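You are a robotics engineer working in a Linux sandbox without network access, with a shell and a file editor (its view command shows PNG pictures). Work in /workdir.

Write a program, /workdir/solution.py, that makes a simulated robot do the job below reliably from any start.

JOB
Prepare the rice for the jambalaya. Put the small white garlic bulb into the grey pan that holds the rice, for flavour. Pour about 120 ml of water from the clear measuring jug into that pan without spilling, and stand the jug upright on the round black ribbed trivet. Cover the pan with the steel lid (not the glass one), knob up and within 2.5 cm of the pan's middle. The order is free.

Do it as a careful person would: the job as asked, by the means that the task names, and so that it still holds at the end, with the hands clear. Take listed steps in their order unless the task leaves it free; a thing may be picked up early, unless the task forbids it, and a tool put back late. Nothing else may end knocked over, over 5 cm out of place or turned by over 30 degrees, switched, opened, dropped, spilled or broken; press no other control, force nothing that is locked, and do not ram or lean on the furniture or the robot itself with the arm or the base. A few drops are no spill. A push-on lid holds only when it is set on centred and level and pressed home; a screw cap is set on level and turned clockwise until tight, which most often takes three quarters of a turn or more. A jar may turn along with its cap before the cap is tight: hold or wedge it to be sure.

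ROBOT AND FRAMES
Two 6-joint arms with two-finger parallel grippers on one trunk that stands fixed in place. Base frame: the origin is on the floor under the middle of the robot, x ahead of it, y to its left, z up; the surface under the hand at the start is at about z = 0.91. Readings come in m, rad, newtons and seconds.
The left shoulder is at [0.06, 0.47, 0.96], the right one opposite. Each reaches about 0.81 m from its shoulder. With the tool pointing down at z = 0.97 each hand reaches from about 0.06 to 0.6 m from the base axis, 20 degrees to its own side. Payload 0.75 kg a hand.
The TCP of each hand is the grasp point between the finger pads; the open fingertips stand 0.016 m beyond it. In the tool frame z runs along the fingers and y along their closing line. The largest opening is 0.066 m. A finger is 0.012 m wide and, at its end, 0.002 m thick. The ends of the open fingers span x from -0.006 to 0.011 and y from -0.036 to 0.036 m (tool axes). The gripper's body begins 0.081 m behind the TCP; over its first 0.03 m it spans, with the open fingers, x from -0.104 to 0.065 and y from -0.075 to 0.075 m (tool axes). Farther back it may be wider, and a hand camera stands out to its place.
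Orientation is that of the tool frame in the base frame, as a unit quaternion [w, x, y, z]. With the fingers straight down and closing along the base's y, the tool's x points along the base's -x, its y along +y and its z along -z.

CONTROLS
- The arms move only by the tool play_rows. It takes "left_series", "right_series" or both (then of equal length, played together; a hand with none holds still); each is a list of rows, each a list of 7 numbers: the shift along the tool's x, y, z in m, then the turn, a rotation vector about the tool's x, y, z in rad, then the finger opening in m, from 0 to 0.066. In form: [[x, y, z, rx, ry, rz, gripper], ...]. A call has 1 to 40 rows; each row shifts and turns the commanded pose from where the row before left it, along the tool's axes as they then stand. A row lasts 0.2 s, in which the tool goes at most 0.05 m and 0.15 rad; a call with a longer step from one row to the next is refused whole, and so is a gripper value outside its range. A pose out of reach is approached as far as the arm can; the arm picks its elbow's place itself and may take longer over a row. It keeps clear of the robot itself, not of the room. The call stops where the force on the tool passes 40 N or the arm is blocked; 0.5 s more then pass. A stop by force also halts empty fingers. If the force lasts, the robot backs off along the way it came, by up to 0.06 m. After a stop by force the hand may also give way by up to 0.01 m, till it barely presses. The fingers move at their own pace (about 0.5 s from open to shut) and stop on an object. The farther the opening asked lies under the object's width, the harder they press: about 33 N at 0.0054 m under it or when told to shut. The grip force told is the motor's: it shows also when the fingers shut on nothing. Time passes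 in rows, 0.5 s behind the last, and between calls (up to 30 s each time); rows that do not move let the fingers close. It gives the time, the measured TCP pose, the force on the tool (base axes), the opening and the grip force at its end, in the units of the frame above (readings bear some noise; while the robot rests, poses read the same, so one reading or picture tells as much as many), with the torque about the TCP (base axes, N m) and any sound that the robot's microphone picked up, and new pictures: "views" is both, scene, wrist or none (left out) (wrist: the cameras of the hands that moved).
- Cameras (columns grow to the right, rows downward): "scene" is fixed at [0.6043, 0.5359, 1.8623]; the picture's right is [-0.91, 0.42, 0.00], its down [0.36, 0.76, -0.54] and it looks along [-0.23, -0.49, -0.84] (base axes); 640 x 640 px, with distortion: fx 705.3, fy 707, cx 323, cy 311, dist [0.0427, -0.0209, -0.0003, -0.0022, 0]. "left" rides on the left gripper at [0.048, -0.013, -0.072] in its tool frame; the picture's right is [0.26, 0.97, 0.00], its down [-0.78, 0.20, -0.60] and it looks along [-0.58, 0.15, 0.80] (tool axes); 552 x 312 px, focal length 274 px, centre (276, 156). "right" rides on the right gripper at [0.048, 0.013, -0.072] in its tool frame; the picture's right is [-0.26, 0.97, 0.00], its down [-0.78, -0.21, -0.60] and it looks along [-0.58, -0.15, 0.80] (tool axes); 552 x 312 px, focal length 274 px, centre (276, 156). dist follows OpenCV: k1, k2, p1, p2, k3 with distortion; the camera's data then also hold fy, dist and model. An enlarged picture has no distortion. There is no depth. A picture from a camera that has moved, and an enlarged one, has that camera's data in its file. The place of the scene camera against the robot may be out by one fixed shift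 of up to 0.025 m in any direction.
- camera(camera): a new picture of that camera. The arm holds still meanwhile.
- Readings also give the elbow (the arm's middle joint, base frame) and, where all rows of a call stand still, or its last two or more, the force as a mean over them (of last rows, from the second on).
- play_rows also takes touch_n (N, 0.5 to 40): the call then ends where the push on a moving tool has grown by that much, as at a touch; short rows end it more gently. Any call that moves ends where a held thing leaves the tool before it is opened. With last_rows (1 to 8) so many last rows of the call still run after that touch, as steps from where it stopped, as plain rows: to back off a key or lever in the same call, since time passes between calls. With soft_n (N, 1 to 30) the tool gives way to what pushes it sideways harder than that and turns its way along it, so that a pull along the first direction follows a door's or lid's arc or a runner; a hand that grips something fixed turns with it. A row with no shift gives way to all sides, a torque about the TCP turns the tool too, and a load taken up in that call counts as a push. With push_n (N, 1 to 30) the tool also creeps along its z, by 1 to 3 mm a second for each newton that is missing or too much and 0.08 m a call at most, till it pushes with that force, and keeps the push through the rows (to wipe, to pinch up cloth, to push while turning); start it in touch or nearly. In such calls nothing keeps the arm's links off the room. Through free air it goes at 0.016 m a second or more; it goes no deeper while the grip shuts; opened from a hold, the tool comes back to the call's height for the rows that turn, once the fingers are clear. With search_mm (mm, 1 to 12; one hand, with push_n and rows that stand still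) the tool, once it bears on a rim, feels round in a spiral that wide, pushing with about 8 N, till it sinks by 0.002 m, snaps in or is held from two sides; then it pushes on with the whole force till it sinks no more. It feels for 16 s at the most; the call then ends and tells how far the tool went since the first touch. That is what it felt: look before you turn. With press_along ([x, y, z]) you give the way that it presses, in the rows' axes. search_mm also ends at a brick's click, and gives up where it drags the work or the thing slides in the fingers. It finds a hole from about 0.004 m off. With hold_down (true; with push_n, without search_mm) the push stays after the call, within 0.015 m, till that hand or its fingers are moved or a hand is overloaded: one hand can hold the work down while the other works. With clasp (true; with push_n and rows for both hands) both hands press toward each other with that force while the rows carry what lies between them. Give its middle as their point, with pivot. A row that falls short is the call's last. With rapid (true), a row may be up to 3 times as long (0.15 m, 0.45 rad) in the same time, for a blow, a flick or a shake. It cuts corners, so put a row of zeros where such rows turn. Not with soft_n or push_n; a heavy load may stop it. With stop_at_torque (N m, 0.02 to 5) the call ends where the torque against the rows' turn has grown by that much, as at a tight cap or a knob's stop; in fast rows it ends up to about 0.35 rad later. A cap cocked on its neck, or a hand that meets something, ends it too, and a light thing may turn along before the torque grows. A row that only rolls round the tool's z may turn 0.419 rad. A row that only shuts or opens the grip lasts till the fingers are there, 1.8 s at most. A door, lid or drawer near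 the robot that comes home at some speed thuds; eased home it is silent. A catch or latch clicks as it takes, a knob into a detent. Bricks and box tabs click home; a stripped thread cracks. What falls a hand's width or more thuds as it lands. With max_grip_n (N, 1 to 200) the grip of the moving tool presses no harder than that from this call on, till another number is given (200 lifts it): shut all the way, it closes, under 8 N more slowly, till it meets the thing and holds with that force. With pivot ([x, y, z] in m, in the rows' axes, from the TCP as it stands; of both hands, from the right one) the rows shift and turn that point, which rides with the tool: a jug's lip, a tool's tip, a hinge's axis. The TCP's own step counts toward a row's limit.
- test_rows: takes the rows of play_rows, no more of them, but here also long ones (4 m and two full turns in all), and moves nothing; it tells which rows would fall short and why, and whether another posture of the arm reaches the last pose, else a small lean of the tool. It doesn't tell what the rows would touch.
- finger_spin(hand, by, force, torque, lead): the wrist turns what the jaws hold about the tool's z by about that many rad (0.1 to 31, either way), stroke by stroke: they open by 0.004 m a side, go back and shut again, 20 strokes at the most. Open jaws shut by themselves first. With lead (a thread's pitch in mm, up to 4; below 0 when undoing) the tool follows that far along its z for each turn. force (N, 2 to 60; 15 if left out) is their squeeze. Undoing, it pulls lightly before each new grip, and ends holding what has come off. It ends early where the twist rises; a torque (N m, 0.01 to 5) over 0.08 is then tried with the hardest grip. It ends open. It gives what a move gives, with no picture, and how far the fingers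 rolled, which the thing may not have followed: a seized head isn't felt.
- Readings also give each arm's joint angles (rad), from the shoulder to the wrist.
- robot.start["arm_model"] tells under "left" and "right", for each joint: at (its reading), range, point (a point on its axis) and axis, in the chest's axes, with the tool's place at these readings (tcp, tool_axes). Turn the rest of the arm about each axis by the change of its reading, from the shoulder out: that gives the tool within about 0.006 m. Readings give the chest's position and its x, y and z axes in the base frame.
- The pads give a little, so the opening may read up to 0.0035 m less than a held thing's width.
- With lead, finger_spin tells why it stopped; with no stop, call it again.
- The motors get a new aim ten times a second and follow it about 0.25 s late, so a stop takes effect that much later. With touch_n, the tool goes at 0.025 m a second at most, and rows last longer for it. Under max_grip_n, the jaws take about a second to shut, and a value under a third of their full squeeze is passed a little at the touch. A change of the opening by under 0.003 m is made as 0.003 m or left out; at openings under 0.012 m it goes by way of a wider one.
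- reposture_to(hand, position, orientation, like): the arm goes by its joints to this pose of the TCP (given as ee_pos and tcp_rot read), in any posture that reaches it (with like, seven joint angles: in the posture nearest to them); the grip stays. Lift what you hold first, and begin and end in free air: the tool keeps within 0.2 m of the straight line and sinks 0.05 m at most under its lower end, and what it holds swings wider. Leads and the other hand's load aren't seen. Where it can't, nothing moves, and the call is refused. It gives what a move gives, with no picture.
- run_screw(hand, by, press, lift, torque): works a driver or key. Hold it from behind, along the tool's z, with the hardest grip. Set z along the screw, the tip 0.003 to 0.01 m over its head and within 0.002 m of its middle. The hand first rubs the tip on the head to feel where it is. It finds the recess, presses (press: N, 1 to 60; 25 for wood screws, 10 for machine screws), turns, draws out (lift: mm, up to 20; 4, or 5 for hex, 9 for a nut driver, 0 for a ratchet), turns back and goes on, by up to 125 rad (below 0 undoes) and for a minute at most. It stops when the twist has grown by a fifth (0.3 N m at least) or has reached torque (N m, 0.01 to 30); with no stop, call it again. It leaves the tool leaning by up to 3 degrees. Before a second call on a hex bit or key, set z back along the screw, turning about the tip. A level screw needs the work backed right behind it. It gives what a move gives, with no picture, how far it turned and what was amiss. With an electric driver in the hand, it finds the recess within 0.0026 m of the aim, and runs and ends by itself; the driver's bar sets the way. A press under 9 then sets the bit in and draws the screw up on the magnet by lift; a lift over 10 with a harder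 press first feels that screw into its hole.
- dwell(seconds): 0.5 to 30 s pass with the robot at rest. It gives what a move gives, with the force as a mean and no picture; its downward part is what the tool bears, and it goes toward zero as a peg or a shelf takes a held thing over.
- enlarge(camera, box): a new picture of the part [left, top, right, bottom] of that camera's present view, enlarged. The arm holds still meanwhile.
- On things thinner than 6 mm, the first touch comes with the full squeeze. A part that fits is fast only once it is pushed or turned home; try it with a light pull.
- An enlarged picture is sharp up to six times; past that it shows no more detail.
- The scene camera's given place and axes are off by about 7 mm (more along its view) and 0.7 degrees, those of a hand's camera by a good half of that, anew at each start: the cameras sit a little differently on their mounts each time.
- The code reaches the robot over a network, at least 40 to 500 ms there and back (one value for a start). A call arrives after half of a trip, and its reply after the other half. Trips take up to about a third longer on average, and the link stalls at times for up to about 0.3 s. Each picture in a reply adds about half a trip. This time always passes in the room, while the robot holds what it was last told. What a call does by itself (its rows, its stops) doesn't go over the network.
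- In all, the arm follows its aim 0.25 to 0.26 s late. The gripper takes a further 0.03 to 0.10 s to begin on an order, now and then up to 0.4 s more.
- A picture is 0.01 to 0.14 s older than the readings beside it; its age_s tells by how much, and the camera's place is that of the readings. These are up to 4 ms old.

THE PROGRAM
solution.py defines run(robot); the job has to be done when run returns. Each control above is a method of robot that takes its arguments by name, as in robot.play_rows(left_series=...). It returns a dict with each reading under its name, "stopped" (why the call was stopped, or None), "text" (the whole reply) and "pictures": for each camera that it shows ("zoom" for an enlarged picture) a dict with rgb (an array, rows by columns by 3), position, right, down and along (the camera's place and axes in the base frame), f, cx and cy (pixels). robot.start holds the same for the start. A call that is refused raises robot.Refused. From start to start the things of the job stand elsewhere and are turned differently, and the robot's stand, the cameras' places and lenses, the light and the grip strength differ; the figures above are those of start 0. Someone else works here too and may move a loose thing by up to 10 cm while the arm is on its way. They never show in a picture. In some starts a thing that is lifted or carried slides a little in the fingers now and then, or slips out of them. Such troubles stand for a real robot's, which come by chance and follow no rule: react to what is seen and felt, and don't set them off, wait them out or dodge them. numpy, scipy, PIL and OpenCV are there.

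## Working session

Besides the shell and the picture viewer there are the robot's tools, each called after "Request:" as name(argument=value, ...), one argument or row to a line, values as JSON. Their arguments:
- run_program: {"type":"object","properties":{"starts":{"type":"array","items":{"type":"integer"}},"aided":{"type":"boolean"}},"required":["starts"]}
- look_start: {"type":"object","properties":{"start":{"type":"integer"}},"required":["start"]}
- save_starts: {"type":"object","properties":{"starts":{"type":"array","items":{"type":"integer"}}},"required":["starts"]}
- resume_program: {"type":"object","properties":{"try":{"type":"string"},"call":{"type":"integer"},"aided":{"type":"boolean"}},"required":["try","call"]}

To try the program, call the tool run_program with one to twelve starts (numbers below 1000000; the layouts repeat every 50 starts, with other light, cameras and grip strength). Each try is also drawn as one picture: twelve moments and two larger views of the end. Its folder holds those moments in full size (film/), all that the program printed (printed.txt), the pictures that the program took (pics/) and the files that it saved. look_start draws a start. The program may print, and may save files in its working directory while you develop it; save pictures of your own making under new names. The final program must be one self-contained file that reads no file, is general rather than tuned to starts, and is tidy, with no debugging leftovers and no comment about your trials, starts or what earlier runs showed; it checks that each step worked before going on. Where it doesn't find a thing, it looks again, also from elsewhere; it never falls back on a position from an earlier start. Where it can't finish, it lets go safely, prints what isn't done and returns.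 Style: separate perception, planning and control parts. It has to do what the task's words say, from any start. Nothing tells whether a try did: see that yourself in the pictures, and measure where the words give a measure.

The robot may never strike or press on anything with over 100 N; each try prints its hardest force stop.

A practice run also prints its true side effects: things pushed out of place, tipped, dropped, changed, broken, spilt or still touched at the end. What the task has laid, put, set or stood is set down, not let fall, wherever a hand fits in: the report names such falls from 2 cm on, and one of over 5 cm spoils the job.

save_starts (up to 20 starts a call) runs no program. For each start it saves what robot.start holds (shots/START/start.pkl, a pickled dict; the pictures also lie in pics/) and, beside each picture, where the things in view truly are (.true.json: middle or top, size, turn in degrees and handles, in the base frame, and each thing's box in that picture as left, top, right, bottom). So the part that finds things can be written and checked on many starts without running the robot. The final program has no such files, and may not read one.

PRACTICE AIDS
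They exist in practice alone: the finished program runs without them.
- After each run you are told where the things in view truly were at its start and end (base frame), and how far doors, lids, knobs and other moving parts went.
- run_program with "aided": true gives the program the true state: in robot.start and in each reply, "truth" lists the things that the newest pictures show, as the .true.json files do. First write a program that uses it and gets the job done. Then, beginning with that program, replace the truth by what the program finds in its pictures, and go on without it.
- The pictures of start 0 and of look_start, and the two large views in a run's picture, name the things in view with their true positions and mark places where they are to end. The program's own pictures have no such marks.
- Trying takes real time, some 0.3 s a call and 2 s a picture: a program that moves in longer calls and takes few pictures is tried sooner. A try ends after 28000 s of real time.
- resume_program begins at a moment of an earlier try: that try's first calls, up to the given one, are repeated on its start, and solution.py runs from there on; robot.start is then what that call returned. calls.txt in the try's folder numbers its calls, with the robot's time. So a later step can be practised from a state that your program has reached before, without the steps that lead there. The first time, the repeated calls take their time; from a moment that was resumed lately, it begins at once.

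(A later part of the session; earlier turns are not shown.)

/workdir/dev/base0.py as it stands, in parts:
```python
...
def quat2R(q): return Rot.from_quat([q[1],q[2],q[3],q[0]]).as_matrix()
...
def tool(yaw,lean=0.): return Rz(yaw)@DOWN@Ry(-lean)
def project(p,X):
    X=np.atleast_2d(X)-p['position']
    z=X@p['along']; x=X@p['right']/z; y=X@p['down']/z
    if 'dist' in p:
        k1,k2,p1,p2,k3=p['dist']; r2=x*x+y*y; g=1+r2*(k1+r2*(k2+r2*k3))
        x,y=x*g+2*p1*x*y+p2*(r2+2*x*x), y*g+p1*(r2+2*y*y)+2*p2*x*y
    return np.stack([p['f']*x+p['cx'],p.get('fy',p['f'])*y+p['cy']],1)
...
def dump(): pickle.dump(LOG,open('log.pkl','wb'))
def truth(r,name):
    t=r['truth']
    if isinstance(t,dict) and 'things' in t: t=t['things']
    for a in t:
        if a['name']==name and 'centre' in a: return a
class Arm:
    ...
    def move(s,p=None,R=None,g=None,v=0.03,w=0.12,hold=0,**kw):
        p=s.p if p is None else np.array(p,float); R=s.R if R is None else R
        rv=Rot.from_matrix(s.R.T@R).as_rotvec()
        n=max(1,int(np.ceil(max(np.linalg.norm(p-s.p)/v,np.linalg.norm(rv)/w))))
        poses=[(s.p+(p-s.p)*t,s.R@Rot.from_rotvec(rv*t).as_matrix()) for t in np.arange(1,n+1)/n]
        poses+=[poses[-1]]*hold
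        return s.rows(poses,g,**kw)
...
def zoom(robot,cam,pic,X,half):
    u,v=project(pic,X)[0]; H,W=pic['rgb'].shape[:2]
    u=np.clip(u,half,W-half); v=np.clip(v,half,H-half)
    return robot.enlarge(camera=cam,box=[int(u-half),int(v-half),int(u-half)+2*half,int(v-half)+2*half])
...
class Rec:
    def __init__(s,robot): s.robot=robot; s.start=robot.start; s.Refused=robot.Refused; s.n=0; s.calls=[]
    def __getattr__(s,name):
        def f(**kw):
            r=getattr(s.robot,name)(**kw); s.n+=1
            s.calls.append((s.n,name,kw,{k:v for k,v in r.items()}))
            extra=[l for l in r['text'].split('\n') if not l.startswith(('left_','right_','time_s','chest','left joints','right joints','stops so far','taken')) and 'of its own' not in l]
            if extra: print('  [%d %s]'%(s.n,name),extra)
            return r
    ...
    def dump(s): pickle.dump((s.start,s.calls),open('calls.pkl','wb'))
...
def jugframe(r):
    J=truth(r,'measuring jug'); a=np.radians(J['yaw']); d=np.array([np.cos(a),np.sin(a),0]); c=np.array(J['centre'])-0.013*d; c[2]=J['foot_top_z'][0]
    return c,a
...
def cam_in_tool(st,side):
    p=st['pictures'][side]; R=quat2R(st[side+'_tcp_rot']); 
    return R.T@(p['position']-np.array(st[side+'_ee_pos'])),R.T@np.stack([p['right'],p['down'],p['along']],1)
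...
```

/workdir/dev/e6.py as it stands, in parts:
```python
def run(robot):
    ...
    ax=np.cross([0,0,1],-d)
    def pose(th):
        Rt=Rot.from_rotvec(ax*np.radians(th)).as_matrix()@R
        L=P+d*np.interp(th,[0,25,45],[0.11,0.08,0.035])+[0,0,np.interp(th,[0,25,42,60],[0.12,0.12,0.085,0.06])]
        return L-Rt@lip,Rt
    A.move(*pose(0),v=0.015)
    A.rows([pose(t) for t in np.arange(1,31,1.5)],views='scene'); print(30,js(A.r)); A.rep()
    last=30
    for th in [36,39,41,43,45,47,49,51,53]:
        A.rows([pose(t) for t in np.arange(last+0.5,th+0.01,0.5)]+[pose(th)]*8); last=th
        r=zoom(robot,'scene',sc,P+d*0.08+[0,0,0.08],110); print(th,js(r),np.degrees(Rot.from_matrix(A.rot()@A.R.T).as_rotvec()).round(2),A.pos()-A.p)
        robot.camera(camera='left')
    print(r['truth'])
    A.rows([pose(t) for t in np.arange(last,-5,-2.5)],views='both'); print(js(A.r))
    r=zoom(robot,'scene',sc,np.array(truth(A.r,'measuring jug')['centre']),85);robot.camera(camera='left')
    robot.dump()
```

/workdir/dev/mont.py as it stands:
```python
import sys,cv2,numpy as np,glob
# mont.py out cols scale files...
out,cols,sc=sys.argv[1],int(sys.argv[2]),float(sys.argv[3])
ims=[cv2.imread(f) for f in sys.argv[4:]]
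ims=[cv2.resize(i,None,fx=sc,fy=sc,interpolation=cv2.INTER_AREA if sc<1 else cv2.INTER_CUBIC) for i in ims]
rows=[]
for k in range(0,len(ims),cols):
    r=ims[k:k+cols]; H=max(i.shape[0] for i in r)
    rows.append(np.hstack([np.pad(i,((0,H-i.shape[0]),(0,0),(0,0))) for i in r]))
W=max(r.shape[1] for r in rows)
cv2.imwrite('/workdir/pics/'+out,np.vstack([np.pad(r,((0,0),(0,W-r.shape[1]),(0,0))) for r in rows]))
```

View /workdir/pics/a.png

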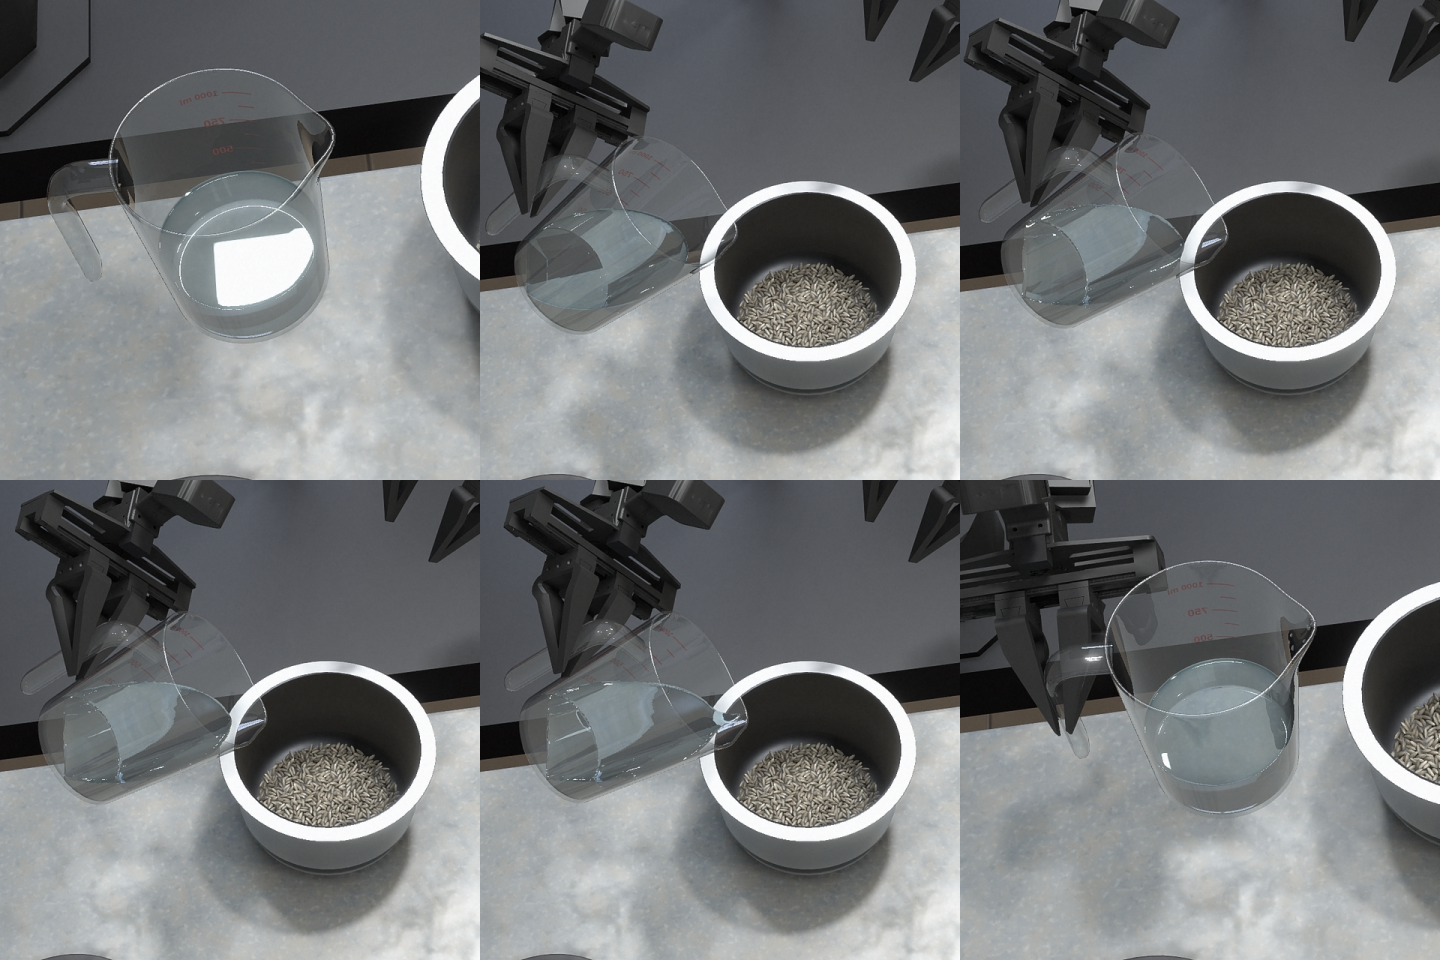

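View /workdir/pics/b.png

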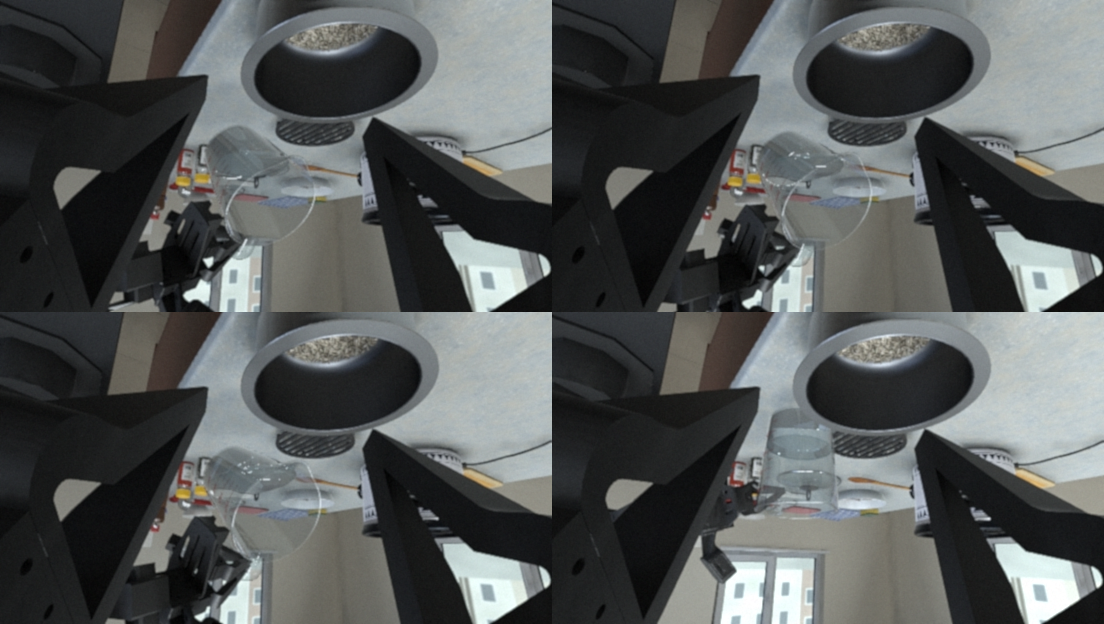

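```bash
cd /workdir; sed -i 's/for th in \[36,39,41,43,45,47,49,51,53\]/for th in [50,53,54,55,56,57,58,59,60,61,62]/; s/\[0.11,0.08,0.035\]/[0.11,0.07,0.015]/; /print(r\[.truth.\])/d' dev/e6.py; cat dev/base0.py dev/e6.py > solution.py
```

```text
(no output)
```

Request:
run_program(
  starts=[4],
  aided=true,
)

```text
start 4: the program ran to its end; ended at 85 s after 49 calls; force stops 0; side effects: water jug is still touched; picture: runs/010_start4/film.png
truly, at the start (base frame, m): garlic bulb middle [0.417, 0.184, 0.936], turned 107.0 degrees; rice pan middle [0.38, -0.034, 0.962], turned 89.0 degrees; measuring jug middle [0.358, -0.262, 0.982], turned -90.0 degrees; trivet top [0.59, -0.29, 0.928], turned 90.0 degrees; steel lid middle [0.587, 0.293, 0.937], turned 72.0 degrees; rice pan rim top [0.38, -0.034, 1.014], turned 89.0 degrees; lid middle [0.44, -0.58, 1.004], turned 90.0 degrees; lid middle [0.41, -0.65, 1.004], turned 90.0 degrees; oregano jar middle [0.44, -0.58, 0.96], turned 90.0 degrees; paprika jar middle [0.41, -0.65, 0.96], turned 90.0 degrees; pepper mill middle [0.38, -0.8, 1.0], turned 90.0 degrees; trivet middle [0.59, -0.29, 0.919], turned 90.0 degrees; onion middle [0.4, 0.84, 0.949], turned 90.0 degrees
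truly, at the end (base frame, m): garlic bulb middle [0.417, 0.184, 0.936], turned 107.0 degrees; rice pan middle [0.38, -0.034, 0.962], turned 89.0 degrees; measuring jug middle [0.378, -0.23, 1.043], turned -90.0 degrees; trivet top [0.59, -0.29, 0.928], turned 90.0 degrees; steel lid middle [0.587, 0.293, 0.937], turned 72.0 degrees; rice pan rim top [0.38, -0.034, 1.014], turned 89.0 degrees; trivet middle [0.59, -0.29, 0.919], turned 90.0 degrees; lid middle [0.44, -0.58, 1.004], turned 90.0 degrees; oregano jar middle [0.44, -0.58, 0.96], turned 90.0 degrees; lid middle [0.41, -0.65, 1.004], turned 90.0 degrees; paprika jar middle [0.41, -0.65, 0.96], turned 90.0 degrees
jug c [0.362, -0.261, 0.982] yaw -90 tilt 0 foot 0.910
shut 0.0058 22.2 jug c [0.362, -0.261, 0.983] yaw -90 tilt 0 foot 0.910
lift jug c [0.361, -0.266, 1.036] yaw -90 tilt 8 foot 0.951
 t 17.1 cmd [ 0.3656 -0.3452  1.0793] err [-0.0008  0.0007 -0.015 ] rot err deg [-2.87  1.7   0.51] F [5.9, 0.6, -13.9] T [-0.33, -0.09, 0.42] w 0.0058 22.0 q [0.819, -0.546, 0.0, 2.487, -1.4, 0.77, 1.667]
[array([ 1.166 , -0.0775,  1.4996, -0.1205,  1.1192, -0.0472])]
left t 21.0 cmd [0.2554 0.0689 1.1447] err [-0.0013  0.0043 -0.0053] rot err deg [1.41 0.32 0.43] F [-5.2, 13.0, -8.7] T [0.25, 0.24, 0.05] w 0.0659 0.0 q [1.169, -0.08, 0.0, 1.51, -0.133, 1.136, -0.038]
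30 jug c [0.377, -0.215, 1.092] yaw -92 tilt 35 foot 0.983
 t 27.4 cmd [ 0.3828 -0.2679  1.1614] err [-0.0021 -0.0005 -0.0093] rot err deg [-1.16  1.2   0.02] F [-4.1, -12.4, -9.6] T [0.02, 0.11, 0.36] w 0.0058 21.8 q [1.054, -0.274, 0.0, 2.014, -1.292, 1.206, 1.066]
50 jug c [0.375, -0.173, 1.102] yaw -93 tilt 54 foot 0.990 [-0.84  1.3   0.43] [-0.0019  0.0001 -0.0083]
53 jug c [0.375, -0.172, 1.104] yaw -93 tilt 57 foot 0.992 [-1.08  1.37  0.3 ] [-0.0018  0.0009 -0.0086]
54 jug c [0.375, -0.172, 1.106] yaw -93 tilt 58 foot 0.993 [-1.02  1.21  0.34] [-0.0024  0.0002 -0.0079]
55 jug c [0.375, -0.171, 1.106] yaw -93 tilt 59 foot 0.994 [-0.68  1.27  0.32] [-0.0019  0.0001 -0.0091]
56 jug c [0.374, -0.17, 1.107] yaw -94 tilt 60 foot 0.995 [-0.99  1.1   0.27] [-0.0024  0.0006 -0.0087]
57 jug c [0.374, -0.17, 1.108] yaw -93 tilt 61 foot 0.996 [-0.91  1.38  0.27] [-0.0019  0.0001 -0.0085]
58 jug c [0.374, -0.168, 1.109] yaw -94 tilt 62 foot 0.998 [-0.98  1.14  0.3 ] [-0.002   0.0012 -0.0078]
59 jug c [0.374, -0.168, 1.109] yaw -94 tilt 63 foot 0.999 [-0.97  1.39  0.23] [-0.0023  0.0011 -0.0087]
60 jug c [0.374, -0.167, 1.111] yaw -95 tilt 64 foot 1.000 [-0.65  1.01  0.28] [-0.0024  0.0009 -0.0077]
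61 jug c [0.373, -0.167, 1.112] yaw -95 tilt 65 foot 1.002 [-0.85  1.03  0.08] [-0.0022  0.0004 -0.008 ]
62 jug c [0.374, -0.166, 1.116] yaw -95 tilt 66 foot 1.006 [-0.88  1.17  0.26] [-0.0021  0.0008 -0.0071]
jug c [0.378, -0.23, 1.043] yaw -90 tilt 3 foot 0.965
```

```bash
cd /workdir/runs/010_start4;  Z=($(ls pics/*zoom.png)); python3 /workdir/dev/mont.py a.png 3 0.75 ${Z[3]} ${Z[5]} ${Z[7]} ${Z[9]} ${Z[11]} ${Z[12]}; Z=($(ls pics/*left.png));  python3 /workdir/dev/mont.py b.png 2 1 ${Z[-6]} ${Z[-2]}
```

```text
(no output)
```

View /workdir/pics/a.png

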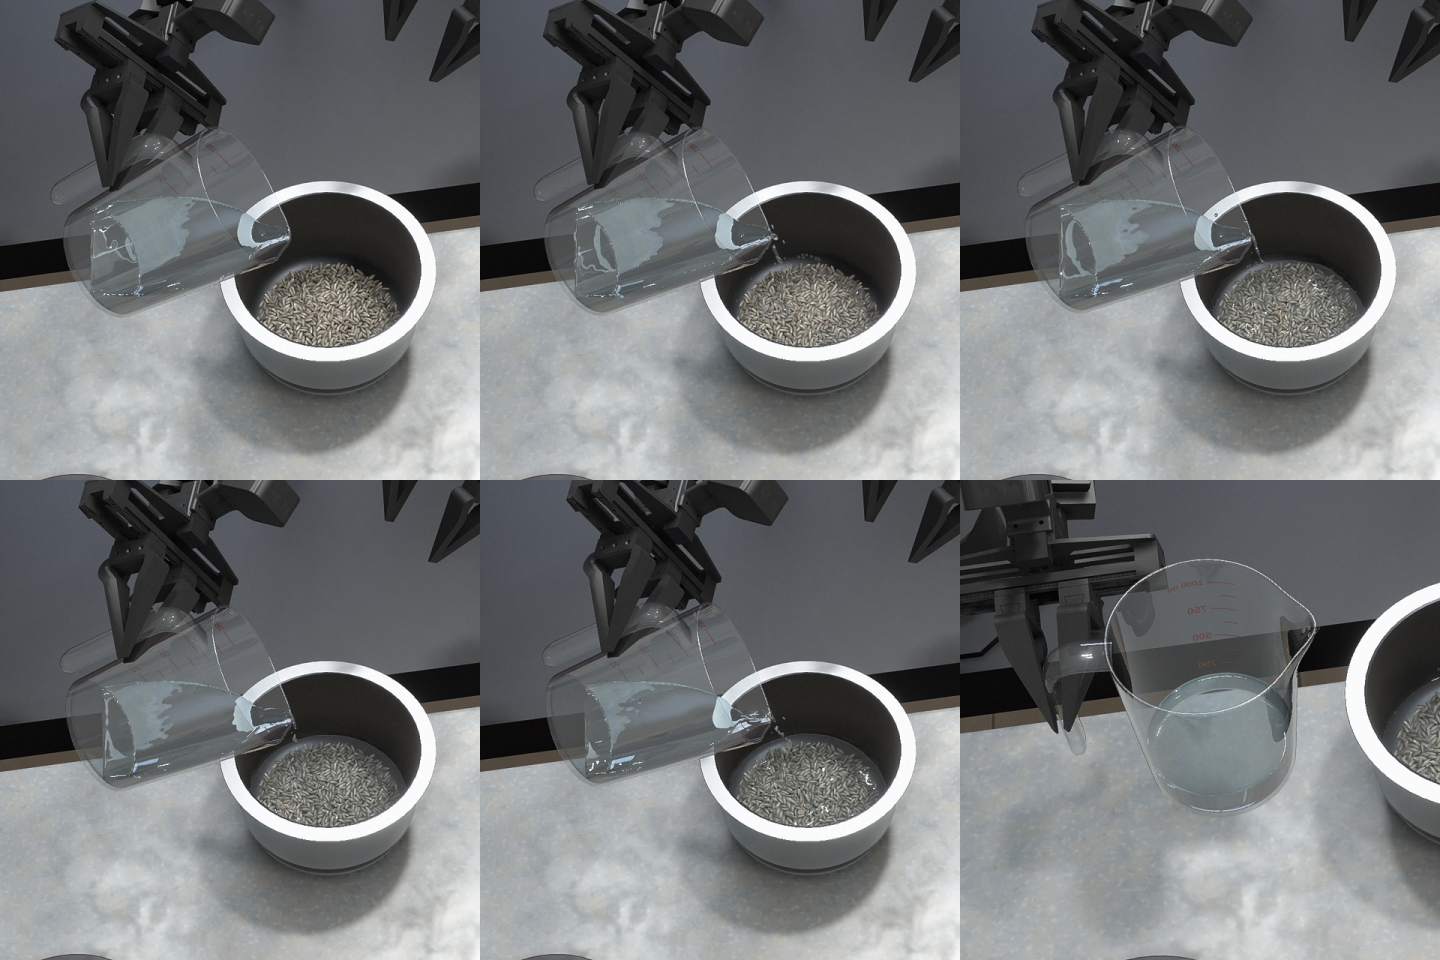

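```bash
cd /workdir
ls -ld --time-style=full-iso runs/* | awk '{print $7,$9}'; ls -l --time-style=full-iso runs/010_start4/pics | awk '{print $7,$9}' | head -8
python3 - <<'E'
s=open('dev/base0.py').read()
s=s.replace("r=getattr(s.robot,name)(**kw); s.n+=1","import time; t0=time.time(); r=getattr(s.robot,name)(**kw); s.n+=1; s.times.append((s.n,name,kw.get('views') or kw.get('camera'),r.get('time_s'),round(time.time()-t0,1)))")
s=s.replace("s.n=0; s.calls=[]","s.n=0; s.calls=[]; s.times=[]")
open('dev/base0.py','w').write(s)
E
cat > dev/e7.py <<'E'
def run(robot):
    robot=Rec(robot); st=robot.start; sc=st['pictures']['scene']
    A=Arm(robot,'right'); B=Arm(robot,'left')
    c,a=jugframe(st)
    zoom(robot,'scene',sc,c+[0,0,0.07],75)
    zoom(robot,'scene',sc,np.array(truth(st,'rice pan')['centre']),75)
    robot.camera(camera='scene')
    robot.camera(camera='left')
    robot.dwell(seconds=10)
    A.move([0.2,-0.35,1.16],tool(0.5,0.3),v=0.005)
    robot.camera(camera='right')
    robot.enlarge(camera='right',box=[138,0,414,156])
    for t in robot.times: print(t)
    robot.dump()
E
cat dev/base0.py dev/e7.py > solution.py
```

```text
19:36:01.807325553 runs/004_start0
19:41:30.127310809 runs/005_start0
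19:49:39.467288833 runs/006_start51
19:52:37.903280820 runs/007_start10
19:52:37.975280816 runs/007_start2
19:52:40.519280702 runs/007_start24
19:53:29.091278521 runs/007_start33
19:52:36.431280886 runs/007_start6
19:53:34.163278293 runs/007_start7
20:05:42.215245597 runs/008_start54
20:13:32.731224467 runs/009_start4
20:27:49.235186002 runs/010_start4
 
00:00:00.000000000 000_left.json
00:00:00.000000000 000_left.png
00:00:00.000000000 000_right.json
00:00:00.000000000 000_right.png
00:00:00.000000000 000_scene.json
00:00:00.000000000 000_scene.png
00:00:00.000000000 002_zoom.json
```

Request:
run_program(
  starts=[3,9],
  aided=true,
)

```text
start 3: the program ran to its end; ended at 20 s after 8 calls; force stops 0; side effects: none; picture: runs/011_start3/film.png
truly, at the start (base frame, m): garlic bulb middle [0.441, 0.224, 0.936], turned -173.0 degrees; rice pan middle [0.407, 0.037, 0.962], turned 103.0 degrees; measuring jug middle [0.361, -0.228, 0.982], turned 98.0 degrees; trivet top [0.58, -0.305, 0.928], turned -90.0 degrees; steel lid middle [0.685, 0.241, 0.937], turned 23.0 degrees; rice pan rim top [0.407, 0.037, 1.014], turned 103.0 degrees; lid middle [0.44, -0.53, 1.004], turned 90.0 degrees; lid middle [0.41, -0.6, 1.004], turned 90.0 degrees; oregano jar middle [0.44, -0.53, 0.96], turned 90.0 degrees; paprika jar middle [0.41, -0.6, 0.96], turned 90.0 degrees; pepper mill middle [0.38, -0.75, 1.0], turned 90.0 degrees; trivet middle [0.58, -0.305, 0.919], turned -90.0 degrees; hot sauce bottle middle [0.4, -0.85, 1.001], turned 90.0 degrees
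truly, at the end (base frame, m): garlic bulb middle [0.441, 0.224, 0.936], turned -173.0 degrees; rice pan middle [0.407, 0.037, 0.962], turned 103.0 degrees; measuring jug middle [0.361, -0.228, 0.982], turned 98.0 degrees; trivet top [0.58, -0.305, 0.928], turned -90.0 degrees; steel lid middle [0.685, 0.241, 0.937], turned 23.0 degrees; rice pan rim top [0.407, 0.037, 1.014], turned 103.0 degrees; lid middle [0.44, -0.53, 1.004], turned 90.0 degrees; lid middle [0.41, -0.6, 1.004], turned 90.0 degrees; oregano jar middle [0.44, -0.53, 0.96], turned 90.0 degrees; paprika jar middle [0.41, -0.6, 0.96], turned 90.0 degrees
(1, 'enlarge', 'scene', None, 1.7)
(2, 'enlarge', 'scene', None, 1.4)
(3, 'camera', 'scene', None, 1.4)
(4, 'camera', 'left', None, 0.8)
(5, 'dwell', None, 12.1, 9.9)
(6, 'play_rows', None, 19.3, 6.0)
(7, 'camera', 'right', None, 1.5)
(8, 'enlarge', 'right', None, 0.8)

start 9: the program ran to its end; ended at 20 s after 8 calls; force stops 0; side effects: none; picture: runs/011_start9/film.png
truly, at the start (base frame, m): garlic bulb middle [0.411, 0.299, 0.936], turned -35.0 degrees; rice pan middle [0.389, 0.036, 0.962], turned -87.0 degrees; measuring jug middle [0.35, -0.262, 0.982], turned 85.0 degrees; trivet top [0.565, -0.23, 0.928], turned -1.0 degrees; steel lid middle [0.579, 0.314, 0.937], turned 171.0 degrees; rice pan rim top [0.389, 0.036, 1.014], turned -87.0 degrees; lid middle [0.44, -0.53, 1.004], turned 90.0 degrees; lid middle [0.41, -0.6, 1.004], turned 90.0 degrees; oregano jar middle [0.44, -0.53, 0.96], turned 90.0 degrees; paprika jar middle [0.41, -0.6, 0.96], turned 90.0 degrees; pepper mill middle [0.38, -0.75, 1.0], turned 90.0 degrees; hot sauce bottle middle [0.4, -0.85, 1.001], turned 90.0 degrees; trivet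 middle [0.565, -0.23, 0.919], turned -1.0 degrees
truly, at the end (base frame, m): garlic bulb middle [0.411, 0.299, 0.936], turned -35.0 degrees; rice pan middle [0.389, 0.036, 0.962], turned -87.0 degrees; measuring jug middle [0.35, -0.262, 0.982], turned 85.0 degrees; trivet top [0.565, -0.23, 0.928], turned -1.0 degrees; steel lid middle [0.579, 0.314, 0.937], turned 171.0 degrees; rice pan rim top [0.389, 0.036, 1.014], turned -87.0 degrees; lid middle [0.44, -0.53, 1.004], turned 90.0 degrees; oregano jar middle [0.44, -0.53, 0.96], turned 90.0 degrees; paprika jar middle [0.41, -0.6, 0.96], turned 90.0 degrees; trivet middle [0.565, -0.23, 0.919], turned -1.0 degrees
(1, 'enlarge', 'scene', None, 1.6)
(2, 'enlarge', 'scene', None, 1.2)
(3, 'camera', 'scene', None, 1.2)
(4, 'camera', 'left', None, 0.9)
(5, 'dwell', None, 11.9, 8.4)
(6, 'play_rows', None, 18.9, 10.1)
(7, 'camera', 'right', None, 1.6)
(8, 'enlarge', 'right', None, 1.1)
```

```bash
cd /workdir
cat > dev/fing.py <<'E'
exec(open('dev/base0.py').read())
from scipy.optimize import least_squares
def corners(rgb):
    g=cv2.GaussianBlur(rgb.astype(np.float32).mean(2),(0,0),0.7)
    return g
ims=[]
for s in (0,3):
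  for side in ('right','left'):
    d=pickle.load(open(f'shots/{s}/start.pkl','rb')); p=d['pictures'][side]
    print(side,cam_in_tool(d,side))
    im=(255*(p['rgb'][40:200,130:420,::-1]/255.)**0.5).astype(np.uint8)
    im=cv2.resize(im,None,fx=3,fy=3,interpolation=cv2.INTER_CUBIC)
    R=quat2R(d[side+'_tcp_rot'])
    for x in (-0.006,0.006,0.011):
        for y in (-0.033,0.033):
            u,v=project(p,np.array(d[side+'_ee_pos'])+R@[x,y,0.016])[0]
            cv2.circle(im,(int((u-130)*3),int((v-40)*3)),3,(0,0,255),-1)
    ims.append(im)
cv2.imwrite('pics/a.png',np.vstack([np.hstack(ims[:2]),np.hstack(ims[2:])]))
E
python3 dev/fing.py | head -8
```

```text
right (array([ 0.0485,  0.013 , -0.0726]), array([[-0.2544, -0.7776, -0.575 ],
       [ 0.967 , -0.2046, -0.1512],
       [-0.    , -0.5946,  0.8041]]))
left (array([ 0.0486, -0.0118, -0.0724]), array([[ 0.2573, -0.7777, -0.5735],
       [ 0.9664,  0.2058,  0.1542],
       [-0.0019, -0.594 ,  0.8045]]))
right (array([ 0.048 ,  0.0126, -0.0726]), array([[-0.2547, -0.7755, -0.5777],
       [ 0.967 , -0.2052, -0.1506],
```

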